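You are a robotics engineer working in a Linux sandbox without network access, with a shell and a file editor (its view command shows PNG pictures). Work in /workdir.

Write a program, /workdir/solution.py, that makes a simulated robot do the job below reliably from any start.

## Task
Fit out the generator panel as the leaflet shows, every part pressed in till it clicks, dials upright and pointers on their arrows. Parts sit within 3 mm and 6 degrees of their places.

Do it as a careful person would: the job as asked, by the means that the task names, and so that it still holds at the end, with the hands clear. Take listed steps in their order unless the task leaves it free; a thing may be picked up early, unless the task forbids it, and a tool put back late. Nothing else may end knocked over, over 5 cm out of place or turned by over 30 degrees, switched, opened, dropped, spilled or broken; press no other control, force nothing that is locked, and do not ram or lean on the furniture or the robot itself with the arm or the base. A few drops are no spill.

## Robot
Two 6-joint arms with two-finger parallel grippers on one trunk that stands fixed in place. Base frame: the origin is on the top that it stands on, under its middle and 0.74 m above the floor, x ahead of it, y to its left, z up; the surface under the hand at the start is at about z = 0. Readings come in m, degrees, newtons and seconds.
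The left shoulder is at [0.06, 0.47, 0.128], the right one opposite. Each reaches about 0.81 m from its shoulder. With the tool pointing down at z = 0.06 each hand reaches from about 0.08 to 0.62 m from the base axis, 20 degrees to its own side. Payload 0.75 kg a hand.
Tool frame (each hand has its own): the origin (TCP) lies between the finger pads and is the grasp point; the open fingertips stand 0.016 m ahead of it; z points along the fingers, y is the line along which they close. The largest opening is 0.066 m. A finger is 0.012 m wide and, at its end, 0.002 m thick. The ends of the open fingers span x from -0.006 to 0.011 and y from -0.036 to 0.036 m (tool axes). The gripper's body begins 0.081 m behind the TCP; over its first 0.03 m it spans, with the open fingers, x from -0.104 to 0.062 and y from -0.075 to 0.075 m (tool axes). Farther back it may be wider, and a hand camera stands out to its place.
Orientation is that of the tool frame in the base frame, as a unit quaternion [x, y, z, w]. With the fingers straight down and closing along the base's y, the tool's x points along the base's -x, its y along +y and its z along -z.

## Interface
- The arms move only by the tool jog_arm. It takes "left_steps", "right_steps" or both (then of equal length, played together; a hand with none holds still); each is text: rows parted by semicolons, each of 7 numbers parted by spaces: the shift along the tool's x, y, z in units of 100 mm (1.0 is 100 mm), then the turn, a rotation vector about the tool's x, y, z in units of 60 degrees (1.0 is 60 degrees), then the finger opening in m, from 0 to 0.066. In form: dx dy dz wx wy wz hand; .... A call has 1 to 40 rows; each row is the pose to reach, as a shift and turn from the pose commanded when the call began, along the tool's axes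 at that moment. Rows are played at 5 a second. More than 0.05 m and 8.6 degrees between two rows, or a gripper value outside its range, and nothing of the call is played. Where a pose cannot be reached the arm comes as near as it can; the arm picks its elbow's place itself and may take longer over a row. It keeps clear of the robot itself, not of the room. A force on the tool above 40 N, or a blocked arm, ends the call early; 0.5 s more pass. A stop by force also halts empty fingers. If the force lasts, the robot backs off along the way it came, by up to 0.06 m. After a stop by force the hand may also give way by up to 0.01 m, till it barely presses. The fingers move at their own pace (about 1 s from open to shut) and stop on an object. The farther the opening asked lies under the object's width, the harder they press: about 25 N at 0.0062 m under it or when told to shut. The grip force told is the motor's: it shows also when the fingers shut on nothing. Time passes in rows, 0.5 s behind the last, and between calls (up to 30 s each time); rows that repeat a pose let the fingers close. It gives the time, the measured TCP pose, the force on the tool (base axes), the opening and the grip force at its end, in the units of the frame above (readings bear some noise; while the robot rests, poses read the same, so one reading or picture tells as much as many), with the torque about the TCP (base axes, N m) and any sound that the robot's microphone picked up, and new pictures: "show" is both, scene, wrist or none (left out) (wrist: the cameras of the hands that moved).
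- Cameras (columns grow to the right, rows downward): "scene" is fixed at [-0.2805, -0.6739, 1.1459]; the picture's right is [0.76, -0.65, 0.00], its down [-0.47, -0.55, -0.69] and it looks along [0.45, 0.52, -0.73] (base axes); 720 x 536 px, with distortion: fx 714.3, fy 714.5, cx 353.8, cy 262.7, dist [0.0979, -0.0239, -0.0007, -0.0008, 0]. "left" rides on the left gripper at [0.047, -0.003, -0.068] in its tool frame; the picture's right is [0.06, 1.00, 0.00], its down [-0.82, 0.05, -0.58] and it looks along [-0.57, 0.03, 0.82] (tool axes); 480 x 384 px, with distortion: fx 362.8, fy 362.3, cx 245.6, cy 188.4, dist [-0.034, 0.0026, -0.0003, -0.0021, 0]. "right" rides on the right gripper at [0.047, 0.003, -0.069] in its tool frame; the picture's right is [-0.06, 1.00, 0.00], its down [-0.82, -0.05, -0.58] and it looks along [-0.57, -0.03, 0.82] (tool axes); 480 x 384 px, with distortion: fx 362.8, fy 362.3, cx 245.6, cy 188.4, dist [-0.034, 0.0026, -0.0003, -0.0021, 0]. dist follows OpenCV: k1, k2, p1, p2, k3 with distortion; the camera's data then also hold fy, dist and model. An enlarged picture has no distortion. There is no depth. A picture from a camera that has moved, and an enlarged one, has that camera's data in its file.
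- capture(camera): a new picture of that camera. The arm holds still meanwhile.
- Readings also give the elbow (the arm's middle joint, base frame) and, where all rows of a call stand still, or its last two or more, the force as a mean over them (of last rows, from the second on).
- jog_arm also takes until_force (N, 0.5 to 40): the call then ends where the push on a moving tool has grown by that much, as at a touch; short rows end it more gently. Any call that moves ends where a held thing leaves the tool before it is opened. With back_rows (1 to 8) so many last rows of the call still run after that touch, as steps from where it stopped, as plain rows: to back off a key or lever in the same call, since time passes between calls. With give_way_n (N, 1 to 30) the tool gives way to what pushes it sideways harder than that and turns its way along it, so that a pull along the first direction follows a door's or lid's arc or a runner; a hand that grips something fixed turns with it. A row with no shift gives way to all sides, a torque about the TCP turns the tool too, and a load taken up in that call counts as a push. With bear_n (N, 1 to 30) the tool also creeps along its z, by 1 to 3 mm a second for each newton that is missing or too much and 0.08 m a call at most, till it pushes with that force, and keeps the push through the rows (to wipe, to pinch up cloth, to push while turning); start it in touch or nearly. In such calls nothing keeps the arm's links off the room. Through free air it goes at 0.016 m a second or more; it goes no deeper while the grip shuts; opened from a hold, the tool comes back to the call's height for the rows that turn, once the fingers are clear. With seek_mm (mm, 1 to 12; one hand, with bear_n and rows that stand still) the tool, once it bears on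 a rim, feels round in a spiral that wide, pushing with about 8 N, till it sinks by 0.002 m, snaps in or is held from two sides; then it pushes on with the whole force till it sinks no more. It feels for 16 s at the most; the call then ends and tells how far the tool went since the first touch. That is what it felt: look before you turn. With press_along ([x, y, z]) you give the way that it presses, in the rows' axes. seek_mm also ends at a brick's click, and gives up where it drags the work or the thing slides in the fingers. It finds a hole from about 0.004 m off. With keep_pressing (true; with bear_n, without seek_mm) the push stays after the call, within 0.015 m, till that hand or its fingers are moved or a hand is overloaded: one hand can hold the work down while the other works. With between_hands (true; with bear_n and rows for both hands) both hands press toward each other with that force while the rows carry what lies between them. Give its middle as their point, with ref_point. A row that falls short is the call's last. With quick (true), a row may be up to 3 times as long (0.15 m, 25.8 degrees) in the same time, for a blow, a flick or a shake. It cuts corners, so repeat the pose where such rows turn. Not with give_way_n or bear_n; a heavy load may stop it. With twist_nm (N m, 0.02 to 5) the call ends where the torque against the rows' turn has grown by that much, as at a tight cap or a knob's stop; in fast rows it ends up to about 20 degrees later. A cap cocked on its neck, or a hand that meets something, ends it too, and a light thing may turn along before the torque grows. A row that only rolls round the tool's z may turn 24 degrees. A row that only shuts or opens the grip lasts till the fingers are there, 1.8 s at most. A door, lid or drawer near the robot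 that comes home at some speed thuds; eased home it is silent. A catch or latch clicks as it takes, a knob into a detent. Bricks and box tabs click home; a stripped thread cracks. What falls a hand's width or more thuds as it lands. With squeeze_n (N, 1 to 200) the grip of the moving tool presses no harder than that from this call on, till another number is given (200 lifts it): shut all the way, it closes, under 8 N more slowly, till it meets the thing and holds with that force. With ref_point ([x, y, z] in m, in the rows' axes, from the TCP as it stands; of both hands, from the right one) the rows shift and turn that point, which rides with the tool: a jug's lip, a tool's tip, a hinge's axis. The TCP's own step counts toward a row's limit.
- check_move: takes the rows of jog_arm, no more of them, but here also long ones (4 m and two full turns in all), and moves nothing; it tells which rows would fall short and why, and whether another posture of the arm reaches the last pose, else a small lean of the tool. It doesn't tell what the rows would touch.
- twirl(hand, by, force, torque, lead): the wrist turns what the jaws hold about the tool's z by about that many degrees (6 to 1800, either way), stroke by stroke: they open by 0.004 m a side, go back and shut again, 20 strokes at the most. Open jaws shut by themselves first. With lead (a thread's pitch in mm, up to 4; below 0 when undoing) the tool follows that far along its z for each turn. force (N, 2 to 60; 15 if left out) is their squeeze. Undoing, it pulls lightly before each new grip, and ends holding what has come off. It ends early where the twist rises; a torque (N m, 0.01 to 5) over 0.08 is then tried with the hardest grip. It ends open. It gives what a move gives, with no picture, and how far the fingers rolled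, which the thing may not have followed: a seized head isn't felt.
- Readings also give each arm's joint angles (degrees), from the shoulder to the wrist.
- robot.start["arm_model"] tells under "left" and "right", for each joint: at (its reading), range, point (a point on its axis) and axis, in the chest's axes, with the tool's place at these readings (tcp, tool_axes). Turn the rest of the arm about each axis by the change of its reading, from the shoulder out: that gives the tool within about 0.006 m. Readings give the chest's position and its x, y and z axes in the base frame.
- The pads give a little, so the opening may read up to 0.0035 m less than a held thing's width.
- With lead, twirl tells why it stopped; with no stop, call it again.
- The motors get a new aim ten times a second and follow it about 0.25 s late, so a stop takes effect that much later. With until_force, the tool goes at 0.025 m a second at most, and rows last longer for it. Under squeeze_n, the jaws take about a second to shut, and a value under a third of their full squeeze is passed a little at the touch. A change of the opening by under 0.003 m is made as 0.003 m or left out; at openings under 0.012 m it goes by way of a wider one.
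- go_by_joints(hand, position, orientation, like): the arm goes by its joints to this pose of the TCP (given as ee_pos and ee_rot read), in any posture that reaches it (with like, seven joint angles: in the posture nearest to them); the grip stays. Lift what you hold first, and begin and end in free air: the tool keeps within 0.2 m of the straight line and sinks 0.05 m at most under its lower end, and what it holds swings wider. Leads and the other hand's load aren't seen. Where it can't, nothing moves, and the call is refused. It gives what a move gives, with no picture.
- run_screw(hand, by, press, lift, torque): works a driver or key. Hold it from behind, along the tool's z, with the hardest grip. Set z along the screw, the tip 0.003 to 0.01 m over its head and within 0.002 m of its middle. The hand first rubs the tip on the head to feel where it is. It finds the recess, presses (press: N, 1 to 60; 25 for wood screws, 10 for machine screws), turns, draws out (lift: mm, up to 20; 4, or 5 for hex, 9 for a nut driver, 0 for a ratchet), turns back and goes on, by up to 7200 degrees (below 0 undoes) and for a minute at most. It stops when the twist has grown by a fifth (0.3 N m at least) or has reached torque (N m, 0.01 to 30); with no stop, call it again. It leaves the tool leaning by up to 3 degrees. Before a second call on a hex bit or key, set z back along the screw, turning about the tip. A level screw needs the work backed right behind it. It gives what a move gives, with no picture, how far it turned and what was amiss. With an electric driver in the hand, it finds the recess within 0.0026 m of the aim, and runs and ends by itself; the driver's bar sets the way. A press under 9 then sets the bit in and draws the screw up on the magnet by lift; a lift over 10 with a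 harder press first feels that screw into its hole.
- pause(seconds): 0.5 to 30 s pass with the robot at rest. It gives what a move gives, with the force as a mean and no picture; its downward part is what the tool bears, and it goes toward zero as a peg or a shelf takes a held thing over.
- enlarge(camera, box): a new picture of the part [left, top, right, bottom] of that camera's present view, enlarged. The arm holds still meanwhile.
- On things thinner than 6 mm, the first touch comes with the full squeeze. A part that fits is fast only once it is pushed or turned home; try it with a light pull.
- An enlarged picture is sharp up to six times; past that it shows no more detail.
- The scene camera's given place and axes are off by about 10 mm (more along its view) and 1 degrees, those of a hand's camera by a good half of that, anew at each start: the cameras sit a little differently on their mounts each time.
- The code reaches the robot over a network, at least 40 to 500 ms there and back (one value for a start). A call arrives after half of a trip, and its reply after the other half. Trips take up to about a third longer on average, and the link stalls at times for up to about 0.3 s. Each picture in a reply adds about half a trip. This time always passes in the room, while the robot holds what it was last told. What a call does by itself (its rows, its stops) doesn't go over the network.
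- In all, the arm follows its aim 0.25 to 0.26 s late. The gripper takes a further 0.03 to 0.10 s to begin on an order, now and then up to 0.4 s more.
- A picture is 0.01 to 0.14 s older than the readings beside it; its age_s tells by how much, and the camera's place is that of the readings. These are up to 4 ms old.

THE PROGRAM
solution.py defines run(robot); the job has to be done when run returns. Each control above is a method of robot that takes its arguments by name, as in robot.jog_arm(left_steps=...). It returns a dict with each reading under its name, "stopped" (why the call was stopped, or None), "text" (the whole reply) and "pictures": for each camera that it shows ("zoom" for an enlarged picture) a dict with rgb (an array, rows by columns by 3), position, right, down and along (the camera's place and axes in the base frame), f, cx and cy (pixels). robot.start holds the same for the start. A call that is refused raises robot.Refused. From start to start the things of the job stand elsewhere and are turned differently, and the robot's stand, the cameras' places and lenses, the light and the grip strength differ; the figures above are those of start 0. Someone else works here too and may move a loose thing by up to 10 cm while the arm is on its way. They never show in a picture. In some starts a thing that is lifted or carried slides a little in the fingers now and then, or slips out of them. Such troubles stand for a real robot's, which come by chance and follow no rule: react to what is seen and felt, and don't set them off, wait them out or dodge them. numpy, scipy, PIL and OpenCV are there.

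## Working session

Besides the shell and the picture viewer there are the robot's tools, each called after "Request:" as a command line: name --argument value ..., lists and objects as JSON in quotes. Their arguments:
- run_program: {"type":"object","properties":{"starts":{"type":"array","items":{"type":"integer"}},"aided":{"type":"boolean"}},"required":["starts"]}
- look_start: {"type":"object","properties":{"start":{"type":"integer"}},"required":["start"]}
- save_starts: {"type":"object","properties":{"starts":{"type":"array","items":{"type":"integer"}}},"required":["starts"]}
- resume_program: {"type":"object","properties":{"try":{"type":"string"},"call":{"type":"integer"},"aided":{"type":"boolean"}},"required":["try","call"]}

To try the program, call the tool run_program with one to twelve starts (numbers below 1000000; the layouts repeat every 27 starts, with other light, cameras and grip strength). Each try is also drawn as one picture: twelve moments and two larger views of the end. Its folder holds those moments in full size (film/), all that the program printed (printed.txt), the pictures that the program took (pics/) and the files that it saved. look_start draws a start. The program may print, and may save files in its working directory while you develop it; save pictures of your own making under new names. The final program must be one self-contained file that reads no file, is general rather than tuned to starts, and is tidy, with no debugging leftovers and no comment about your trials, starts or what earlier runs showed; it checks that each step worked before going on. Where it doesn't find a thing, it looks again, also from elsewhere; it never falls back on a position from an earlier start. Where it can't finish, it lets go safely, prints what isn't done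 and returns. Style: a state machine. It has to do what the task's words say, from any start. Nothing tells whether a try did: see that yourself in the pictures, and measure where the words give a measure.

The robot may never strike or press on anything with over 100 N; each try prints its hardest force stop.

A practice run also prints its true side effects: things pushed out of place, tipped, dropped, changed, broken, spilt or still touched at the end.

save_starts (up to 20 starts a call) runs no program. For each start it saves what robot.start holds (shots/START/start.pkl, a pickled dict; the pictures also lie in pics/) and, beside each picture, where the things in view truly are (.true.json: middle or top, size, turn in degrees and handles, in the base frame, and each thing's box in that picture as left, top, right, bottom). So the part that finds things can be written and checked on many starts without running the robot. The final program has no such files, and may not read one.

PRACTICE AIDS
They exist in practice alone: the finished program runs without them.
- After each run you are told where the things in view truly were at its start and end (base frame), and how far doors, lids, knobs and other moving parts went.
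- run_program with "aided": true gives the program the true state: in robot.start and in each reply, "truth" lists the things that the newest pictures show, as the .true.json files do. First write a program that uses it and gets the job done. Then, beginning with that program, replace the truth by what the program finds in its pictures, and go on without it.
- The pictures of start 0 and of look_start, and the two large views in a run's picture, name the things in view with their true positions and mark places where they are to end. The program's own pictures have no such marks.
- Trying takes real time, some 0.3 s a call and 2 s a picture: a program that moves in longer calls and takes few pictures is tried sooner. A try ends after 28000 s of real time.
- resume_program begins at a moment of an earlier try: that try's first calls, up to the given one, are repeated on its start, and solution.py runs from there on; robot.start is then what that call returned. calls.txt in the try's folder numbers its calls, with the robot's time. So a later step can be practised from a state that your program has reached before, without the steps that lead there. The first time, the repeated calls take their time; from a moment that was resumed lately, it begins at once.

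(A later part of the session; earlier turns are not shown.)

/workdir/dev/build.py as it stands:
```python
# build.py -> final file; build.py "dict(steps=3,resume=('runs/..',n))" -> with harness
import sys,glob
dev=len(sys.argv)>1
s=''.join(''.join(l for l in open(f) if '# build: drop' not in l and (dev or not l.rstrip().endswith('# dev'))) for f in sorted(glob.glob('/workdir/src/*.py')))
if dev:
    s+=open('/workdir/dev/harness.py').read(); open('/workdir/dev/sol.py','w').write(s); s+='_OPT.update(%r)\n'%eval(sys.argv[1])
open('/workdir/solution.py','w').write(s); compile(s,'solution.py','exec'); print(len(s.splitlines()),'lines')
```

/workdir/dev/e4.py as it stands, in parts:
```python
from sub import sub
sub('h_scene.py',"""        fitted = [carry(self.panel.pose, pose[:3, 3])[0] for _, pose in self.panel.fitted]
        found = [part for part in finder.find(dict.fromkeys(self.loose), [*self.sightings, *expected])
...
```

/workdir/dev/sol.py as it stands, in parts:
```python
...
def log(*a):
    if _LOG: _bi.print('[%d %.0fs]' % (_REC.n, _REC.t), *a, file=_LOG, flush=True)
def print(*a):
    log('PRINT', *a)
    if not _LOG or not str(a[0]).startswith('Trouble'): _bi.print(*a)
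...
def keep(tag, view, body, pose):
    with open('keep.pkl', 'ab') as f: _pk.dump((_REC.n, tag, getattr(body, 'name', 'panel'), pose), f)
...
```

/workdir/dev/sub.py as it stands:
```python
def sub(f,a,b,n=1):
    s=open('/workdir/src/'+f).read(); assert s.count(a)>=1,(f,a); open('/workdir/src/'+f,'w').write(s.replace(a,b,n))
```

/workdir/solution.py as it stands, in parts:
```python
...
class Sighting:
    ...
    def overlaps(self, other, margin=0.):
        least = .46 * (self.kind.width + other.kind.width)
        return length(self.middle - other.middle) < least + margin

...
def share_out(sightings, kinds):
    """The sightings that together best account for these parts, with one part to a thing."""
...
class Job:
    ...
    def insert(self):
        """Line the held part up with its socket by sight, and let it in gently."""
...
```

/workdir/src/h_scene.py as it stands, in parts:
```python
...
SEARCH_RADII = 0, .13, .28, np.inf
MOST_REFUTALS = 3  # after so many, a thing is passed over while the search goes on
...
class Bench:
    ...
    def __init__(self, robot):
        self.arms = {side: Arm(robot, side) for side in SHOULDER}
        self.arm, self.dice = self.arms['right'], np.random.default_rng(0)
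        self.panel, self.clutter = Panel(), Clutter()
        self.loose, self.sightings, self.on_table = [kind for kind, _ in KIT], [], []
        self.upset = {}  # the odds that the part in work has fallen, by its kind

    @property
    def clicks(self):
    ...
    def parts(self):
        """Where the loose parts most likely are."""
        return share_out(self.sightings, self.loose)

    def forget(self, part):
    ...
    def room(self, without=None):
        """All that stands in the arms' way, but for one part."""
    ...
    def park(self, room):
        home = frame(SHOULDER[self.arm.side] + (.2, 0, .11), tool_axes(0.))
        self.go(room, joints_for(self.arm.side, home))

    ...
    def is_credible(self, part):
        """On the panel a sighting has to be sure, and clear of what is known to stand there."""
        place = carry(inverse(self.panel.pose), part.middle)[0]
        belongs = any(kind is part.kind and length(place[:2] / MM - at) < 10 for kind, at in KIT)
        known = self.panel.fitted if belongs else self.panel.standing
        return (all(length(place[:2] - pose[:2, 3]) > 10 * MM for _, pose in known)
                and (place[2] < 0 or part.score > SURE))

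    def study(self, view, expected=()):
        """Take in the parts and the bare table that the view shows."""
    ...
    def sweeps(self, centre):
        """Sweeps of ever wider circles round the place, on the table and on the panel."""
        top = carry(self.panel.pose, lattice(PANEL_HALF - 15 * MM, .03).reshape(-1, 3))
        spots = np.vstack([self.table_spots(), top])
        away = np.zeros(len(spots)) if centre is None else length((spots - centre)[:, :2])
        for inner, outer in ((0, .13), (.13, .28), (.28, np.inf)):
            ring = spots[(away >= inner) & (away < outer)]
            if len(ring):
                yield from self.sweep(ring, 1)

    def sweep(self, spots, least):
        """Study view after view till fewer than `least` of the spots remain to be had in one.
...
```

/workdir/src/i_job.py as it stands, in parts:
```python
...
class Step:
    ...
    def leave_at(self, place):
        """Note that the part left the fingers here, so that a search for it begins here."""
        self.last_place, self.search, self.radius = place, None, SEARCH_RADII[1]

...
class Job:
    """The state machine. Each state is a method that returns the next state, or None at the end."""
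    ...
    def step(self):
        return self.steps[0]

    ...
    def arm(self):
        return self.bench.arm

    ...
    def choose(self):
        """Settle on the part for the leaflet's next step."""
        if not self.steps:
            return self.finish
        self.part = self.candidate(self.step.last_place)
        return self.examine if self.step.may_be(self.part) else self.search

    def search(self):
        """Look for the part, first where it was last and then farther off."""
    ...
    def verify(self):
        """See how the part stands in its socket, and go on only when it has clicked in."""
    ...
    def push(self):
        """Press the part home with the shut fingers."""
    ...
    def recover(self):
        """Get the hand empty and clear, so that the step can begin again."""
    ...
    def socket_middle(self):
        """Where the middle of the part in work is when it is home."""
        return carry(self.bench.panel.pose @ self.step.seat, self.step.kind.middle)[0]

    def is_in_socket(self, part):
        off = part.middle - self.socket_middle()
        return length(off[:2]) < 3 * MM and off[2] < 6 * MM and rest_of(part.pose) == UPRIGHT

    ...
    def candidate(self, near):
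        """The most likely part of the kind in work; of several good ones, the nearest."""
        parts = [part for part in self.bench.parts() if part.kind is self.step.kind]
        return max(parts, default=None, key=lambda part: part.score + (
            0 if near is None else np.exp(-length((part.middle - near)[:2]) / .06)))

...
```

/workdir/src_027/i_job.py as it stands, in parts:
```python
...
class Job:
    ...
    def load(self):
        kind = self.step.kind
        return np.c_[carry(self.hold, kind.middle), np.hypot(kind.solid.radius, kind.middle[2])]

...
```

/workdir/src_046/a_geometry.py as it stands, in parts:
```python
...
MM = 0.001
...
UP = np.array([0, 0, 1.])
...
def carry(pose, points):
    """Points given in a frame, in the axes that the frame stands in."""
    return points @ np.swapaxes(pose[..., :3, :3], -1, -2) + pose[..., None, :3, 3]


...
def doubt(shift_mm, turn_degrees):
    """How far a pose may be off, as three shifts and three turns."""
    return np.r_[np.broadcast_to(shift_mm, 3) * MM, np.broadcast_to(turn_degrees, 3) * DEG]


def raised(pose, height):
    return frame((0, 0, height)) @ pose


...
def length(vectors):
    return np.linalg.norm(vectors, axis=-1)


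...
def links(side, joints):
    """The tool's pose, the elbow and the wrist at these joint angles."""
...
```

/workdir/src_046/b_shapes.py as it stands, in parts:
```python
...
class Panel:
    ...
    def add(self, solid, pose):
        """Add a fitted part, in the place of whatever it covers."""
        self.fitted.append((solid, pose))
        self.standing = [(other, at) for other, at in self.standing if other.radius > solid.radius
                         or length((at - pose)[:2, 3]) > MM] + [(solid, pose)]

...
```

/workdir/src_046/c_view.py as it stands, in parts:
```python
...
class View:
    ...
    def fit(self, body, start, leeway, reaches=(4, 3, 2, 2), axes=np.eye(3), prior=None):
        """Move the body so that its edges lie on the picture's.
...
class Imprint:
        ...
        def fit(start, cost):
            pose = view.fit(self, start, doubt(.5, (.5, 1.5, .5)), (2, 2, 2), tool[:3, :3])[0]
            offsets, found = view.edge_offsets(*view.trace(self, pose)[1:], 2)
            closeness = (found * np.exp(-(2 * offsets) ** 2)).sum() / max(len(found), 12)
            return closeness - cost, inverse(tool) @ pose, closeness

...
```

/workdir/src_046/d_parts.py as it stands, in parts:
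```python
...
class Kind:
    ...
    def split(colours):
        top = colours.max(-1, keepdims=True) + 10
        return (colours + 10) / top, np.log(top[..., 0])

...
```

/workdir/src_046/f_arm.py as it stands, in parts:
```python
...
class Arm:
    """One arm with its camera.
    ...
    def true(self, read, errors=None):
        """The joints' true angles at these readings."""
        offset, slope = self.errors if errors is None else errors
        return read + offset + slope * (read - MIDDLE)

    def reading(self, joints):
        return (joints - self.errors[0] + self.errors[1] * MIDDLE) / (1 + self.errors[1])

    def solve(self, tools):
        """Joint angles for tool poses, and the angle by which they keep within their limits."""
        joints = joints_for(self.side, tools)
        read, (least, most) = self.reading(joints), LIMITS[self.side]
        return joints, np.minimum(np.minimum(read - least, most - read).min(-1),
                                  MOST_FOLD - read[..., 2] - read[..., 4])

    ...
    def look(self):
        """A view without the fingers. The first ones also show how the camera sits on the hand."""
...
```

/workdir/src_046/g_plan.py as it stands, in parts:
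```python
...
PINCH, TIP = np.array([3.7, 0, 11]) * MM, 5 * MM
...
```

```bash
cd /workdir && python3 - <<'E'
import sys; sys.path.insert(0,'/workdir/dev')
from sub import sub
sub('h_scene.py','''has fallen, by its kind
''','''has fallen, by its kind
        self.refuted = []  # the sightings of it that a closer look did not bear out
''')
sub('h_scene.py','''        return share_out(self.sightings, self.loose)
''','''        def refutals(part):
            return sum(other.kind is part.kind and other.overlaps(part) for other in self.refuted)

        trusted = [part for part in self.sightings if refutals(part) < MOST_REFUTALS]
        return share_out(trusted, self.loose)
''')
sub('h_scene.py','''        known = self.panel.fitted if belongs else self.panel.standing
''','''        twins = [(solid, pose) for solid, pose in self.panel.fitted if solid is part.kind.solid]
        known = twins if belongs else self.panel.standing
''')
sub('h_scene.py','''        """Sweeps of ever wider circles round the place, on the table and on the panel."""''',
'''        """Sweep ever wider circles round the place, on table and panel; yields their radii."""''')
sub('h_scene.py','''        for inner, outer in ((0, .13), (.13, .28), (.28, np.inf)):
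            ring = spots[(away >= inner) & (away < outer)]
            if len(ring):
                yield from self.sweep(ring, 1)
''','''        for inner, outer in zip(SEARCH_RADII, SEARCH_RADII[1:]):
            ring = spots[(away >= inner) & (away < outer)]
            if len(ring):
                yield from (outer for _ in self.sweep(ring, 1))
''')
E
python3 dev/build.py "dict()" && python3 dev/build.py && python3 dev/lint.py; diff dev/final_046.py solution.py; grep -n "def free_spots" -B1 -A1 src/h_scene.py | head -1; cp solution.py /tmp/cand.py; cp dev/final_046.py solution.py
```

```text
2585 lines
2437 lines
1699a1700,1701
> SEARCH_RADII = 0, .13, .28, np.inf
> MOST_REFUTALS = 3  # after so many, a thing is passed over while the search goes on
1715a1718
>         self.refuted = []  # the sightings of it that a closer look did not bear out
1723c1726,1730
<         return share_out(self.sightings, self.loose)
---
>         def refutals(part):
>             return sum(other.kind is part.kind and other.overlaps(part) for other in self.refuted)
> 
>         trusted = [part for part in self.sightings if refutals(part) < MOST_REFUTALS]
>         return share_out(trusted, self.loose)
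1847c1854,1855
<         known = self.panel.fitted if belongs else self.panel.standing
---
>         twins = [(solid, pose) for solid, pose in self.panel.fitted if solid is part.kind.solid]
>         known = twins if belongs else self.panel.standing
1876c1884
<         """Sweeps of ever wider circles round the place, on the table and on the panel."""
---
>         """Sweep ever wider circles round the place, on table and panel; yields their radii."""
1880c1888
<         for inner, outer in ((0, .13), (.13, .28), (.28, np.inf)):
---
>         for inner, outer in zip(SEARCH_RADII, SEARCH_RADII[1:]):
1883c1891
<                 yield from self.sweep(ring, 1)
---
>                 yield from (outer for _ in self.sweep(ring, 1))
1939a1948
>         self.radius = np.inf  # how far from its last place the part is looked for as yet
1944a1954,1962
>     def leave_at(self, place):
>         """Note that the part left the fingers here, so that a search for it begins here."""
>         self.last_place, self.search, self.radius = place, None, SEARCH_RADII[1]
> 
>     def may_be(self, part):
>         """Whether the sighting lies within the circle that the search has come to."""
>         return part is not None and (
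>             self.last_place is None or length((part.middle - self.last_place)[:2]) < self.radius)
> 
2062c2080
<         return self.examine if self.part else self.search
---
>         return self.examine if self.step.may_be(self.part) else self.search
2069,2070c2087,2089
<         for _ in step.search:
<             if self.candidate(step.last_place):
---
>         for radius in step.search:
>             step.radius = max(step.radius, radius)
>             if step.may_be(self.candidate(step.last_place)):
2072c2091
<         step.search = None
---
>         step.search, step.radius, self.bench.refuted = None, np.inf, []
2094c2113,2114
<         if self.part.score > SURE:
---
>         bench.refuted.append(self.part)
>         if self.part.score > SURE and step.radius == np.inf:
2144c2164
<         self.step.last_place = self.part.middle
---
>         self.step.leave_at(self.part.middle)
2186c2206
<         self.step.last_place = self.socket_middle()
---
>         self.step.leave_at(self.socket_middle())
2194c2214
<         pose, paint, share = self.measure_seat(view)
---
>         pose, there, straight = self.measure_seat(view)
2197,2198d2216
<         there = paint > .11
<         straight = there and share > STRAIGHT
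2230,2231c2248,2251
<         if arm.tool[2, 3] > goal[2, 3] + 10 * MM:
<             raise Trouble(f'the {step.kind.name} stands on the rim of its socket')
---
>         for _ in range(3):
>             miss = arm.make_up(goal, 5 * MM)
>         if miss[2] < -10 * MM:
>             raise Trouble(f'the fingers did not get down to the top of the {step.kind.name}')
2254c2274
<             step.last_place, step.search = arm.tool[:3, 3] * (1, 1, 0), None
---
>             step.leave_at(arm.tool[:3, 3] * (1, 1, 0))
2257,2258c2277,2281
<         near = dropped and length((step.last_place - self.socket_middle())[:2]) < 25 * MM
<         return self.verify if near and self.measure_seat(arm.look())[2] > STRAIGHT else self.choose
---
>         if length((arm.tool[:3, 3] - self.socket_middle())[:2]) > 25 * MM:
>             return self.choose
>         arm.set_grip(step.kind.width + FINGER_ROOM)
>         _, _, straight = self.measure_seat(arm.look())
>         return self.verify if straight else self.choose
2287c2310
<         self.clicks, self.bench.upset = self.bench.clicks, {}
---
>         self.clicks, self.bench.upset, self.bench.refuted = self.bench.clicks, {}, []
2338a2362
>             self.bench.refuted.append(part)
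2398c2422
<         """The pose of the part in its socket, and how well its paints and its edges show there."""
---
>         """The pose of the part in its socket, whether it is there, and whether it is straight."""
2407c2431,2432
<         return pose, finder.paint_score(kind, pose), share
---
>         there = finder.paint_score(kind, pose) > .11
>         return pose, there, there and share > STRAIGHT
55-
```

```bash
cd /workdir/dev && cat > t_mock.py <<'E'
# state logic on 274's own pictures, with an ideal arm and no simulator
from kept import *; import sol,itertools
sol.log=lambda *a:None; sol.keep=lambda *a:None; sol.checkpoint=lambda job,state:print('  ==',state.__name__,job.steps[0].radius if job.steps else '',len(job.bench.refuted)); Arm.look=sol._look; sol.print=print
run='/workdir/runs/046_start274'
P=sorted(glob.glob(run+'/pics/*_zoom.png'),key=lambda p:int(p.split('/')[-1].split('_')[0]))
N=[int(l.split()[0]) for l in open(run+'/calls.txt') if 'enlarge' in l]; PIC=dict(zip(N,P))
start=pickle.load(open('/workdir/shots/274/start.pkl','rb')); pose,cal=pickle.load(open('/tmp/cal274.pkl','rb'))
class Fake:
    Refused=KeyError
    def __init__(s): s.start=start; s.q=[]
    def enlarge(s,**k): return {'pictures':{'zoom':pic(PIC[s.q.pop(0)])}}
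def relax(s): s.wanted=s.aim=s.read; s.way=np.zeros(6); s.trim=np.zeros(6)
LAG=[0]
def play(s,aims,**o):
    s.aim=aims[-1]; s.opening=s.grip; s.read=s.reading(s.solve(raised(links(s.side,s.true(s.wanted))[0],LAG[0]+s.trim[2]*(LAG[0]>0)))[0])
    if o: print('    press',round(o['bear_n'],1),'tip',carry(s.tool,PINCH+TIP*UP)[0]/MM); s.reply=dict(s.reply,stopped=None)
Arm.relax=relax; Arm.play=play
def make():
    F=Fake(); job=Job(F); b=job.bench; b.panel.pose=pose; job.prepared=True
    for s,a in b.arms.items(): a.errors,a.mount,a.table=cal[s]; a.mounted=True
    for st in job.steps[:10]: b.panel.add(st.kind.solid,st.seat); b.loose.remove(st.kind)
    job.steps=job.steps[10:]; b.arm=b.arms['right']; b.clutter.upper_bound[:]=0
    for s,n in (('left',N[0]),('right',N[8])): F.q=[n]; b.arms[s].look(); b.arms[s].relax()
    b.park(b.room()); job.step.leave_at(job.socket_middle()); b.upset[job.step.kind]=.9
    return F,job,b
F,job,b=make(); b.arm.opening=b.arm.grip=.038
F.q=[733]; s=job.verify(); b.arm.relax(); print('verify ->',s.__name__)
LAG[0]=.0135; print('push ->',job.push().__name__)
LAG[0]=.024
try: job.push()
except Trouble as t: print('push:',t)
LAG[0]=0; F.q=[733]; print('recover ->',job.recover().__name__,b.arm.grip)
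# every later picture of the right or left hand that has the socket in view
F,job,b=make(); hits=[]
for n in [n for n in N if 733<n<1150]:
    z=pic(PIC[n]); a=np.array(z['along']); m=z['position']+a*(.06-z['position'][2])/a[2]
    if length((m-job.socket_middle())[:2])<.13 and len(hits)<6:
        for side in 'right','left':
            b.arm=b.arms[side]; b.arm.opening=.066; F.q=[n]; v=b.arm.look()
            if v.fit(b.panel,b.panel.pose,doubt(1,.2),(3,2,2))[2]>.55 and b.arm.solve(b.arm.tool)[1]>-.05:
                f=b.study(v)[0]; hits.append((n,side,[(round(float(p.score),2),job.is_in_socket(p)) for p in f if p.kind is job.step.kind and p.is_on_panel])); break
print(hits,'choose ->',job.choose().__name__)
# only the relays in view: the search goes on till its circle takes them in, and ends
F,job,b=make(); job.seen=pose; F.q=itertools.cycle([748,750,752,754]); F.enlarge=lambda **k:{'pictures':{'zoom':pic(PIC[next(F.q)])}}
b.study(b.arm.look()); b.study(b.arm.look()); print([(p.kind.name,(p.middle/MM).round(),round(float(p.score),2)) for p in b.parts()],'choose ->',job.choose().__name__)
b.sweep=lambda ring,least:iter([0,0]); s=job.search(); print('search ->',s.__name__,job.step.radius)
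for _ in range(9):
    p=job.candidate(job.step.last_place)
    if p: b.refuted.append(p)
print('after refutals',job.candidate(job.step.last_place),len(b.refuted))
try: job.search()
except Trouble as t: print(t,b.refuted,job.step.radius)
E
time python3 t_mock.py 2>&1 | cut -c1-400
```

```text
verify -> push
    press 11.5 tip [312.31 126.28  83.07]
    press 17.3 tip [312.31 126.28  83.07]
push -> verify
push: the fingers did not get down to the top of the orange lens
recover -> verify 0.0442
[(826, 'right', [(0.46, True)]), (843, 'left', []), (845, 'left', [(0.57, True)]), (873, 'left', [(0.37, True)]), (881, 'left', [(0.41, True)])] choose -> examine
[('orange lens', array([ 301., -355.,   14.]), 0.25)] choose -> search
search -> choose inf
after refutals None 3
the orange lens was not found [] inf
real	0m10.968s
user	0m11.654s
sys	0m0.207s
```

```bash
cd /workdir && python3 dev/build.py && python3 dev/lint.py && cp -r src src_048 && cp solution.py dev/final_048.py && md5sum solution.py && grep -c "# dev\|log(\|keep(" solution.py; tail -qn1 runs/042*/log.txt | cut -c1-80; free -m | head -2; df -h /workdir | tail -1
```

```text
2437 lines
960c7040a9e1456c9ace304ac744dbd3  solution.py
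1
[1098 1632s] real 2747 s, cpu 148 s, 280 MB
[1079 1829s] real 2940 s, cpu 125 s, 273 MB
[1103 1966s] real 3191 s, cpu 117 s, 282 MB
[1037 1657s] real 2749 s, cpu 122 s, 274 MB
[1088 1644s] real 2827 s, cpu 127 s, 382 MB
[1129 1974s] real 3240 s, cpu 134 s, 273 MB
[1068 1603s] real 2656 s, cpu 126 s, 274 MB
[1140 1915s] real 3206 s, cpu 130 s, 275 MB
[1134 1755s] real 3009 s, cpu 139 s, 275 MB
               total        used        free      shared  buff/cache   available
Mem:            3987         453        3369          13         466        3533
/dev/vda        252G   11G   71G  14% /
```

Request:
run_program --starts '[233,234,235,236,237,238,239,240,241,242]'

```text
start 233: the program ran to its end; ended at 1989 s after 1069 calls; force stops 1, the hardest at 44 N; side effects: none; picture: runs/049_start233/film.png
truly, at the start (base frame, m): generator panel middle [0.345, 0.084, 0.033], turned -85.0 degrees; square speed meter middle [0.554, 0.433, 0.02], turned 82.0 degrees; round oil gauge middle [0.561, -0.219, 0.02], turned 96.0 degrees; alarm buzzer middle [0.291, 0.461, 0.017], turned 167.0 degrees; red mushroom button middle [0.102, -0.095, 0.024], turned 8.0 degrees; panel bulb middle [0.58, 0.347, 0.007], turned 15.0 degrees; panel bulb middle [0.279, -0.229, 0.007], turned -61.0 degrees; panel bulb middle [0.43, 0.423, 0.007], turned 102.0 degrees; panel bulb middle [0.327, -0.206, 0.007], turned -37.0 degrees; white lamp lens middle [0.333, -0.149, 0.014], turned 79.0 degrees; green lamp lens middle [0.293, 0.397, 0.014], turned 68.0 degrees; orange lamp lens middle [0.164, -0.213, 0.014], turned 132.0 degrees; red lamp lens middle [0.385, 0.331, 0.014], turned 137.0 degrees; blue push button middle [0.196, -0.119, 0.013], turned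 147.0 degrees; green push button middle [0.457, 0.328, 0.013], turned 17.0 degrees; red push button middle [0.124, 0.053, 0.013], turned -118.0 degrees
truly, at the end (base frame, m): generator panel middle [0.345, 0.084, 0.033], turned -85.0 degrees; square speed meter middle [0.394, 0.207, 0.044], turned -85.0 degrees; round oil gauge middle [0.401, 0.131, 0.044], turned -85.0 degrees; alarm buzzer middle [0.407, 0.06, 0.049], turned 108.0 degrees; red mushroom button middle [0.415, -0.022, 0.056], turned -137.0 degrees; panel bulb middle [0.337, 0.102, 0.064], turned -56.0 degrees; panel bulb middle [0.328, 0.211, 0.064], turned 125.0 degrees; white lamp lens middle [0.328, 0.211, 0.067], turned 173.0 degrees; green lamp lens middle [0.333, 0.156, 0.067], turned 14.0 degrees; orange lamp lens middle [0.337, 0.102, 0.067], turned -28.0 degrees; red lamp lens middle [0.342, 0.047, 0.067], turned 142.0 degrees; blue push button middle [0.268, 0.206, 0.049], turned -68.0 degrees; green push button middle [0.273, 0.151, 0.049], turned -157.0 degrees; red push button middle [0.278, 0.096, 0.049], turned 91.0 degrees; yellow push button middle [0.282, 0.042, 0.049], turned -138.0 degrees; black pointer knob middle [0.347, -0.028, 0.063], turned -94.0 degrees
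Trouble: the bulb lies the other way round
Trouble: the right arm was halted: stopped in row 2 (right hand): the force on the tool passed its limit at 44 N (the readings are from after the stop); the commanded pose is now the measured one
All parts are in.

start 234: the program ran to its end; ended at 1623 s after 1098 calls; force stops 0; side effects: none; picture: runs/049_start234/film.png
truly, at the start (base frame, m): generator panel middle [0.313, 0.122, 0.033], turned -88.0 degrees; square speed meter middle [0.421, 0.373, 0.02], turned -172.0 degrees; round oil gauge middle [0.573, -0.163, 0.02], turned -107.0 degrees; alarm buzzer middle [0.352, 0.488, 0.017], turned 162.0 degrees; red mushroom button middle [0.316, -0.197, 0.024], turned -126.0 degrees; panel bulb middle [0.498, 0.312, 0.007], turned -97.0 degrees; panel bulb middle [0.471, 0.109, 0.007], turned 20.0 degrees; panel bulb middle [0.429, 0.444, 0.007], turned -98.0 degrees; panel bulb middle [0.265, -0.072, 0.007], turned -61.0 degrees; white lamp lens middle [0.159, 0.023, 0.014], turned 31.0 degrees; green lamp lens middle [0.145, 0.23, 0.014], turned -136.0 degrees; orange lamp lens middle [0.127, -0.067, 0.014], turned -114.0 degrees; red lamp lens middle [0.149, 0.149, 0.014], turned -87.0 degrees; blue push button middle [0.317, -0.096, 0.013], turned -79.0 degrees; green push button middle [0.509, 0.412, 0.013], turned 153.0 degrees; red push button middle [0.447, -0.111, 0.013], turned 125.0 degrees
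truly, at the end (base frame, m): generator panel middle [0.313, 0.122, 0.033], turned -88.0 degrees; square speed meter middle [0.369, 0.242, 0.044], turned -88.0 degrees; round oil gauge middle [0.372, 0.166, 0.044], turned -89.0 degrees; alarm buzzer middle [0.374, 0.094, 0.049], turned -165.0 degrees; red mushroom button middle [0.377, 0.012, 0.056], turned 25.0 degrees; panel bulb middle [0.307, 0.14, 0.064], turned -58.0 degrees; panel bulb middle [0.305, 0.195, 0.064], turned 141.0 degrees; white lamp lens middle [0.303, 0.25, 0.067], turned -57.0 degrees; green lamp lens middle [0.305, 0.195, 0.067], turned 165.0 degrees; orange lamp lens middle [0.307, 0.14, 0.067], turned 141.0 degrees; red lamp lens middle [0.308, 0.085, 0.067], turned -40.0 degrees; blue push button middle [0.243, 0.248, 0.049], turned 16.0 degrees; green push button middle [0.245, 0.193, 0.049], turned -117.0 degrees; red push button middle [0.247, 0.138, 0.049], turned -135.0 degrees; yellow push button middle [0.248, 0.083, 0.049], turned 167.0 degrees; black pointer knob middle [0.309, 0.01, 0.063], turned -89.0 degrees
Trouble: the blue button does not show where it was
All parts are in.

start 235: the program ran to its end; ended at 1953 s after 1106 calls; force stops 1, the hardest at 40 N; side effects: none; picture: runs/049_start235/film.png
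truly, at the start (base frame, m): generator panel middle [0.278, 0.123, 0.033], turned -179.0 degrees; square speed meter middle [0.25, 0.277, 0.02], turned -164.0 degrees; round oil gauge middle [0.546, -0.152, 0.02], turned -4.0 degrees; alarm buzzer middle [0.044, 0.283, 0.017], turned 62.0 degrees; red mushroom button middle [0.134, -0.088, 0.024], turned -79.0 degrees; panel bulb middle [0.499, 0.486, 0.007], turned -3.0 degrees; panel bulb middle [0.194, -0.207, 0.007], turned -36.0 degrees; panel bulb middle [0.327, 0.33, 0.007], turned 101.0 degrees; panel bulb middle [0.356, -0.207, 0.007], turned -85.0 degrees; white lamp lens middle [0.54, -0.215, 0.014], turned 72.0 degrees; green lamp lens middle [0.242, 0.474, 0.014], turned -153.0 degrees; orange lamp lens middle [0.25, -0.183, 0.014], turned -102.0 degrees; red lamp lens middle [0.254, 0.349, 0.014], turned 2.0 degrees; blue push button middle [0.32, -0.106, 0.013], turned -106.0 degrees; green push button middle [0.17, 0.362, 0.013], turned 80.0 degrees; red push button middle [0.238, -0.118, 0.013], turned 175.0 degrees
truly, at the end (base frame, m): generator panel middle [0.277, 0.121, 0.033], turned -179.0 degrees; square speed meter middle [0.396, 0.062, 0.044], turned -179.0 degrees; round oil gauge middle [0.32, 0.061, 0.044], turned -179.0 degrees; alarm buzzer middle [0.248, 0.061, 0.049], turned 108.0 degrees; red mushroom button middle [0.166, 0.06, 0.056], turned -63.0 degrees; panel bulb middle [0.35, 0.128, 0.064], turned -101.0 degrees; white lamp lens middle [0.405, 0.128, 0.067], turned -153.0 degrees; green lamp lens middle [0.35, 0.128, 0.067], turned 102.0 degrees; orange lamp lens middle [0.295, 0.127, 0.067], turned -89.0 degrees; red lamp lens middle [0.24, 0.126, 0.067], turned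 63.0 degrees; blue push button middle [0.405, 0.188, 0.049], turned 134.0 degrees; green push button middle [0.35, 0.188, 0.049], turned -29.0 degrees; red push button middle [0.295, 0.187, 0.049], turned 28.0 degrees; yellow push button middle [0.24, 0.186, 0.049], turned -75.0 degrees; black pointer knob middle [0.165, 0.128, 0.063], turned -180.0 degrees; grey pointer knob middle [0.165, 0.188, 0.063], turned 180.0 degrees
Trouble: the orange lens sticks on its way into the socket
Trouble: the right arm was halted: stopped in row 3 (right hand): the force on the tool passed its limit at 40 N (the readings are from after the stop); the commanded pose is now the measured one
All parts are in.

start 236: the program ran to its end; ended at 1666 s after 1113 calls; force stops 0; side effects: none; picture: runs/049_start236/film.png
truly, at the start (base frame, m): generator panel middle [0.32, 0.11, 0.033], turned -90.0 degrees; square speed meter middle [0.383, 0.38, 0.02], turned -4.0 degrees; round oil gauge middle [0.457, -0.111, 0.02], turned -107.0 degrees; alarm buzzer middle [0.58, 0.383, 0.017], turned -125.0 degrees; red mushroom button middle [0.369, -0.095, 0.024], turned -40.0 degrees; panel bulb middle [0.477, 0.379, 0.007], turned 121.0 degrees; panel bulb middle [0.087, 0.013, 0.007], turned -4.0 degrees; panel bulb middle [0.524, 0.4, 0.007], turned 16.0 degrees; panel bulb middle [0.085, -0.219, 0.007], turned 158.0 degrees; white lamp lens middle [0.198, -0.099, 0.014], turned -92.0 degrees; green lamp lens middle [0.121, 0.191, 0.014], turned -82.0 degrees; orange lamp lens middle [0.254, -0.135, 0.014], turned 151.0 degrees; red lamp lens middle [0.456, 0.203, 0.014], turned 4.0 degrees; blue push button middle [0.175, 0.113, 0.013], turned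 -97.0 degrees; green push button middle [0.116, 0.109, 0.013], turned -148.0 degrees; red push button middle [0.573, -0.228, 0.013], turned 78.0 degrees
truly, at the end (base frame, m): generator panel middle [0.32, 0.11, 0.033], turned -90.0 degrees; square speed meter middle [0.38, 0.228, 0.044], turned -90.0 degrees; round oil gauge middle [0.38, 0.152, 0.044], turned -90.0 degrees; alarm buzzer middle [0.38, 0.08, 0.049], turned -160.0 degrees; red mushroom button middle [0.38, -0.002, 0.056], turned -115.0 degrees; white lamp lens middle [0.314, 0.238, 0.067], turned 134.0 degrees; green lamp lens middle [0.314, 0.183, 0.067], turned 116.0 degrees; orange lamp lens middle [0.314, 0.128, 0.067], turned 150.0 degrees; red lamp lens middle [0.314, 0.073, 0.067], turned 94.0 degrees; blue push button middle [0.254, 0.238, 0.049], turned 123.0 degrees; green push button middle [0.254, 0.183, 0.049], turned 58.0 degrees; red push button middle [0.254, 0.128, 0.049], turned -38.0 degrees; yellow push button middle [0.254, 0.073, 0.049], turned 30.0 degrees; black pointer knob middle [0.312, -0.002, 0.063], turned -90.0 degrees; grey pointer knob middle [0.252, -0.002, 0.063], turned -90.0 degrees; plug-in relay middle [0.302, -0.35, 0.02], turned -83.0 degrees
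Trouble: the bulb does not show where it was
All parts are in.

start 237: the program ran to its end; ended at 1644 s after 1140 calls; force stops 0; side effects: none; picture: runs/049_start237/film.png
truly, at the start (base frame, m): generator panel middle [0.347, 0.071, 0.033], turned -89.0 degrees; square speed meter middle [0.451, 0.47, 0.02], turned 77.0 degrees; round oil gauge middle [0.475, -0.165, 0.02], turned -18.0 degrees; alarm buzzer middle [0.177, 0.319, 0.017], turned -144.0 degrees; red mushroom button middle [0.232, -0.167, 0.024], turned 106.0 degrees; panel bulb middle [0.38, 0.451, 0.007], turned 174.0 degrees; panel bulb middle [0.162, 0.052, 0.007], turned 116.0 degrees; panel bulb middle [0.2, 0.26, 0.007], turned -42.0 degrees; panel bulb middle [0.12, -0.235, 0.007], turned 7.0 degrees; green lamp lens middle [0.269, 0.292, 0.014], turned -104.0 degrees; orange lamp lens middle [0.172, -0.025, 0.014], turned 20.0 degrees; red lamp lens middle [0.554, 0.423, 0.014], turned 120.0 degrees; blue push button middle [0.19, 0.182, 0.013], turned -108.0 degrees; green push button middle [0.36, 0.348, 0.013], turned -33.0 degrees; red push button middle [0.566, -0.15, 0.013], turned 4.0 degrees; yellow push button middle [0.333, 0.483, 0.013], turned -176.0 degrees
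truly, at the end (base frame, m): generator panel middle [0.347, 0.071, 0.033], turned -89.0 degrees; square speed meter middle [0.404, 0.19, 0.044], turned -89.0 degrees; round oil gauge middle [0.406, 0.114, 0.044], turned -89.0 degrees; alarm buzzer middle [0.408, 0.042, 0.049], turned 83.0 degrees; red mushroom button middle [0.41, -0.039, 0.056], turned -13.0 degrees; panel bulb middle [0.338, 0.199, 0.064], turned 17.0 degrees; white lamp lens middle [0.338, 0.199, 0.067], turned -62.0 degrees; green lamp lens middle [0.339, 0.144, 0.067], turned 62.0 degrees; orange lamp lens middle [0.341, 0.089, 0.067], turned 97.0 degrees; red lamp lens middle [0.342, 0.034, 0.067], turned 16.0 degrees; blue push button middle [0.278, 0.197, 0.049], turned 170.0 degrees; green push button middle [0.279, 0.142, 0.049], turned 76.0 degrees; red push button middle [0.281, 0.087, 0.049], turned -143.0 degrees; yellow push button middle [0.282, 0.032, 0.049], turned -28.0 degrees; black pointer knob middle [0.342, -0.041, 0.063], turned -91.0 degrees; grey pointer knob middle [0.282, -0.043, 0.063], turned -88.0 degrees
Trouble: the bulb does not show where it was
All parts are in.

start 238: the program ran to its end; ended at 1549 s after 1067 calls; force stops 0; side effects: none; picture: runs/049_start238/film.png
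truly, at the start (base frame, m): generator panel middle [0.288, 0.142, 0.033], turned -90.0 degrees; square speed meter middle [0.452, 0.369, 0.02], turned -34.0 degrees; round oil gauge middle [0.577, -0.223, 0.02], turned -150.0 degrees; alarm buzzer middle [0.276, 0.342, 0.017], turned 74.0 degrees; red mushroom button middle [0.461, -0.055, 0.024], turned 44.0 degrees; panel bulb middle [0.321, 0.389, 0.007], turned 97.0 degrees; panel bulb middle [0.383, -0.117, 0.007], turned -179.0 degrees; panel bulb middle [0.47, 0.439, 0.007], turned 67.0 degrees; panel bulb middle [0.46, -0.15, 0.007], turned 110.0 degrees; white lamp lens middle [0.174, -0.143, 0.014], turned -173.0 degrees; green lamp lens middle [0.429, 0.15, 0.014], turned -36.0 degrees; orange lamp lens middle [0.295, -0.212, 0.014], turned 165.0 degrees; red lamp lens middle [0.517, 0.481, 0.014], turned 62.0 degrees; blue push button middle [0.279, -0.101, 0.013], turned 172.0 degrees; green push button middle [0.436, 0.293, 0.013], turned 104.0 degrees; red push button middle [0.06, -0.069, 0.013], turned 25.0 degrees
truly, at the end (base frame, m): generator panel middle [0.288, 0.142, 0.033], turned -90.0 degrees; square speed meter middle [0.348, 0.26, 0.044], turned -90.0 degrees; round oil gauge middle [0.348, 0.184, 0.044], turned -91.0 degrees; alarm buzzer middle [0.348, 0.112, 0.049], turned 45.0 degrees; red mushroom button middle [0.348, 0.03, 0.056], turned 88.0 degrees; panel bulb middle [0.282, 0.27, 0.064], turned 126.0 degrees; white lamp lens middle [0.282, 0.27, 0.067], turned 37.0 degrees; green lamp lens middle [0.282, 0.215, 0.067], turned 52.0 degrees; orange lamp lens middle [0.282, 0.16, 0.067], turned -45.0 degrees; red lamp lens middle [0.282, 0.105, 0.067], turned 137.0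 degrees; blue push button middle [0.222, 0.27, 0.049], turned 120.0 degrees; green push button middle [0.222, 0.215, 0.049], turned -89.0 degrees; red push button middle [0.222, 0.16, 0.049], turned -174.0 degrees; yellow push button middle [0.222, 0.105, 0.049], turned 43.0 degrees; black pointer knob middle [0.28, 0.03, 0.063], turned -90.0 degrees; grey pointer knob middle [0.22, 0.03, 0.063], turned -91.0 degrees
All parts are in.

start 239: the program ran to its end; ended at 1687 s after 1122 calls; force stops 0; side effects: none; picture: runs/049_start239/film.png
truly, at the start (base frame, m): generator panel middle [0.32, 0.11, 0.033], turned -90.0 degrees; square speed meter middle [0.287, 0.457, 0.02], turned -77.0 degrees; round oil gauge middle [0.557, -0.234, 0.02], turned 175.0 degrees; alarm buzzer middle [0.49, 0.429, 0.017], turned -174.0 degrees; red mushroom button middle [0.275, -0.108, 0.024], turned 135.0 degrees; panel bulb middle [0.055, 0.297, 0.007], turned 68.0 degrees; panel bulb middle [0.172, -0.121, 0.007], turned 35.0 degrees; panel bulb middle [0.474, 0.14, 0.007], turned -91.0 degrees; panel bulb middle [0.226, -0.181, 0.007], turned 145.0 degrees; white lamp lens middle [0.16, -0.048, 0.014], turned 154.0 degrees; green lamp lens middle [0.33, 0.382, 0.014], turned -53.0 degrees; orange lamp lens middle [0.356, -0.14, 0.014], turned 42.0 degrees; red lamp lens middle [0.533, 0.48, 0.014], turned 32.0 degrees; blue push button middle [0.127, 0.04, 0.013], turned -77.0 degrees; green push button middle [0.104, 0.151, 0.013], turned -115.0 degrees; red push button middle [0.444, -0.173, 0.013], turned 118.0 degrees
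truly, at the end (base frame, m): generator panel middle [0.32, 0.11, 0.033], turned -90.0 degrees; square speed meter middle [0.38, 0.228, 0.044], turned -90.0 degrees; round oil gauge middle [0.38, 0.152, 0.044], turned -91.0 degrees; alarm buzzer middle [0.38, 0.08, 0.049], turned 101.0 degrees; red mushroom button middle [0.38, -0.002, 0.056], turned 105.0 degrees; panel bulb middle [0.314, 0.073, 0.064], turned 40.0 degrees; white lamp lens middle [0.314, 0.238, 0.067], turned 139.0 degrees; green lamp lens middle [0.314, 0.183, 0.067], turned -103.0 degrees; orange lamp lens middle [0.314, 0.128, 0.067], turned -78.0 degrees; red lamp lens middle [0.314, 0.073, 0.067], turned -8.0 degrees; blue push button middle [0.254, 0.238, 0.049], turned -90.0 degrees; green push button middle [0.254, 0.183, 0.049], turned 132.0 degrees; red push button middle [0.254, 0.128, 0.049], turned -78.0 degrees; yellow push button middle [0.254, 0.073, 0.049], turned 51.0 degrees; black pointer knob middle [0.312, -0.002, 0.063], turned -91.0 degrees; grey pointer knob middle [0.252, -0.002, 0.063], turned -90.0 degrees
Trouble: the fingers cannot get at the bulb
Trouble: the red button does not show where it was
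All parts are in.

start 240: the program ran to its end; ended at 1639 s after 1094 calls; force stops 0; side effects: none; picture: runs/049_start240/film.png
truly, at the start (base frame, m): generator panel middle [0.267, 0.117, 0.033], turned -1.0 degrees; square speed meter middle [0.555, 0.398, 0.02], turned -20.0 degrees; round oil gauge middle [0.587, -0.232, 0.02], turned -175.0 degrees; alarm buzzer middle [0.248, 0.479, 0.017], turned -173.0 degrees; red mushroom button middle [0.169, -0.107, 0.024], turned -160.0 degrees; panel bulb middle [0.322, 0.348, 0.007], turned 116.0 degrees; panel bulb middle [0.237, -0.101, 0.007], turned -152.0 degrees; panel bulb middle [0.31, 0.253, 0.007], turned -42.0 degrees; panel bulb middle [0.469, -0.204, 0.007], turned 73.0 degrees; white lamp lens middle [0.448, -0.026, 0.014], turned 119.0 degrees; green lamp lens middle [0.247, 0.346, 0.014], turned -10.0 degrees; orange lamp lens middle [0.118, -0.178, 0.014], turned -113.0 degrees; red lamp lens middle [0.226, 0.289, 0.014], turned 8.0 degrees; blue push button middle [0.173, -0.041, 0.013], turned -85.0 degrees; green push button middle [0.459, 0.483, 0.013], turned -61.0 degrees; red push button middle [0.396, -0.192, 0.013], turned -43.0 degrees
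truly, at the end (base frame, m): generator panel middle [0.267, 0.117, 0.033], turned -1.0 degrees; square speed meter middle [0.15, 0.179, 0.044], turned -1.0 degrees; round oil gauge middle [0.226, 0.178, 0.044], turned -1.0 degrees; alarm buzzer middle [0.298, 0.176, 0.049], turned 66.0 degrees; red mushroom button middle [0.38, 0.175, 0.056], turned -41.0 degrees; panel bulb middle [0.194, 0.112, 0.064], turned -44.0 degrees; panel bulb middle [0.249, 0.111, 0.064], turned 148.0 degrees; white lamp lens middle [0.139, 0.113, 0.067], turned 72.0 degrees; green lamp lens middle [0.194, 0.112, 0.067], turned 77.0 degrees; orange lamp lens middle [0.249, 0.111, 0.067], turned 168.0 degrees; red lamp lens middle [0.304, 0.11, 0.067], turned -130.0 degrees; blue push button middle [0.138, 0.053, 0.049], turned 133.0 degrees; green push button middle [0.193, 0.052, 0.049], turned 65.0 degrees; red push button middle [0.248, 0.051, 0.049], turned -120.0 degrees; yellow push button middle [0.303, 0.05, 0.049], turned 154.0 degrees; black pointer knob middle [0.379, 0.107, 0.063], turned -1.0 degrees
All parts are in.

start 241: the program ran to its end; ended at 2114 s after 1266 calls; force stops 0; side effects: none; picture: runs/049_start241/film.png
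truly, at the start (base frame, m): generator panel middle [0.338, 0.062, 0.033], turned -91.0 degrees; square speed meter middle [0.52, 0.472, 0.02], turned 92.0 degrees; round oil gauge middle [0.546, -0.18, 0.02], turned 58.0 degrees; alarm buzzer middle [0.415, 0.459, 0.017], turned 88.0 degrees; red mushroom button middle [0.088, -0.068, 0.024], turned -141.0 degrees; panel bulb middle [0.336, 0.438, 0.007], turned 12.0 degrees; panel bulb middle [0.2, -0.168, 0.007], turned 159.0 degrees; panel bulb middle [0.273, 0.452, 0.007], turned -133.0 degrees; panel bulb middle [0.422, -0.135, 0.007], turned -47.0 degrees; white lamp lens middle [0.341, -0.237, 0.014], turned -180.0 degrees; green lamp lens middle [0.422, 0.355, 0.014], turned 75.0 degrees; orange lamp lens middle [0.116, -0.195, 0.014], turned -76.0 degrees; red lamp lens middle [0.462, 0.276, 0.014], turned -32.0 degrees; blue push button middle [0.442, -0.204, 0.013], turned -161.0 degrees; green push button middle [0.11, 0.113, 0.013], turned -67.0 degrees; red push button middle [0.283, -0.154, 0.013], turned -61.0 degrees
truly, at the end (base frame, m): generator panel middle [0.338, 0.062, 0.033], turned -91.0 degrees; square speed meter middle [0.4, 0.178, 0.044], turned -91.0 degrees; round oil gauge middle [0.399, 0.102, 0.044], turned -91.0 degrees; alarm buzzer middle [0.397, 0.03, 0.049], turned 132.0 degrees; red mushroom button middle [0.395, -0.052, 0.056], turned 67.0 degrees; white lamp lens middle [0.335, 0.19, 0.067], turned 44.0 degrees; green lamp lens middle [0.333, 0.135, 0.067], turned 89.0 degrees; orange lamp lens middle [0.332, 0.08, 0.067], turned -167.0 degrees; red lamp lens middle [0.331, 0.025, 0.067], turned -153.0 degrees; blue push button middle [0.275, 0.191, 0.049],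 turned -19.0 degrees; green push button middle [0.273, 0.136, 0.049], turned -130.0 degrees; red push button middle [0.272, 0.081, 0.049], turned -110.0 degrees; yellow push button middle [0.271, 0.026, 0.049], turned 27.0 degrees; black pointer knob middle [0.327, -0.05, 0.063], turned -92.0 degrees; grey pointer knob middle [0.267, -0.049, 0.063], turned -93.0 degrees; console backplane middle [0.32, -0.55, 0.013], turned -90.0 degrees
Trouble: the bulb does not show where it was
Trouble: the blue button does not show where it was
Trouble: the left arm cannot reach the pose that is needed
All parts are in.

start 242: the program ran to its end; ended at 1694 s after 1153 calls; force stops 0; side effects: none; picture: runs/049_start242/film.png
truly, at the start (base frame, m): generator panel middle [0.32, 0.11, 0.033], turned -90.0 degrees; square speed meter middle [0.531, 0.423, 0.02], turned -125.0 degrees; round oil gauge middle [0.442, -0.18, 0.02], turned -112.0 degrees; alarm buzzer middle [0.379, 0.385, 0.017], turned 115.0 degrees; red mushroom button middle [0.191, -0.144, 0.024], turned 128.0 degrees; panel bulb middle [0.461, 0.229, 0.007], turned 149.0 degrees; panel bulb middle [0.194, -0.209, 0.007], turned 164.0 degrees; panel bulb middle [0.322, 0.378, 0.007], turned 69.0 degrees; panel bulb middle [0.104, 0.044, 0.007], turned 110.0 degrees; white lamp lens middle [0.263, -0.162, 0.014], turned -34.0 degrees; green lamp lens middle [0.253, 0.429, 0.014], turned -110.0 degrees; orange lamp lens middle [0.462, 0.094, 0.014], turned -73.0 degrees; red lamp lens middle [0.357, 0.318, 0.014], turned 106.0 degrees; blue push button middle [0.511, -0.163, 0.013], turned 147.0 degrees; green push button middle [0.198, 0.312, 0.013], turned -134.0 degrees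; red push button middle [0.346, -0.154, 0.013], turned 178.0 degrees
truly, at the end (base frame, m): generator panel middle [0.32, 0.11, 0.033], turned -90.0 degrees; square speed meter middle [0.38, 0.228, 0.044], turned -90.0 degrees; round oil gauge middle [0.38, 0.152, 0.044], turned -90.0 degrees; alarm buzzer middle [0.38, 0.08, 0.049], turned -43.0 degrees; red mushroom button middle [0.38, -0.002, 0.056], turned -22.0 degrees; panel bulb middle [0.314, 0.128, 0.064], turned -107.0 degrees; white lamp lens middle [0.314, 0.238, 0.067], turned -48.0 degrees; green lamp lens middle [0.314, 0.183, 0.067], turned -140.0 degrees; orange lamp lens middle [0.314, 0.128, 0.067], turned -164.0 degrees; red lamp lens middle [0.314, 0.073, 0.067], turned 15.0 degrees; blue push button middle [0.254, 0.238, 0.049], turned 70.0 degrees; green push button middle [0.254, 0.183, 0.049], turned 135.0 degrees; red push button middle [0.254, 0.128, 0.049], turned -60.0 degrees; yellow push button middle [0.254, 0.073, 0.049], turned 99.0 degrees; black pointer knob middle [0.312, -0.002, 0.063], turned -90.0 degrees; grey pointer knob middle [0.252, -0.002, 0.063], turned -91.0 degrees
Trouble: the oil gauge does not show where it was
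Trouble: the oil gauge sticks on its way into the socket
Trouble: the blue button does not show where it was
All parts are in.
```

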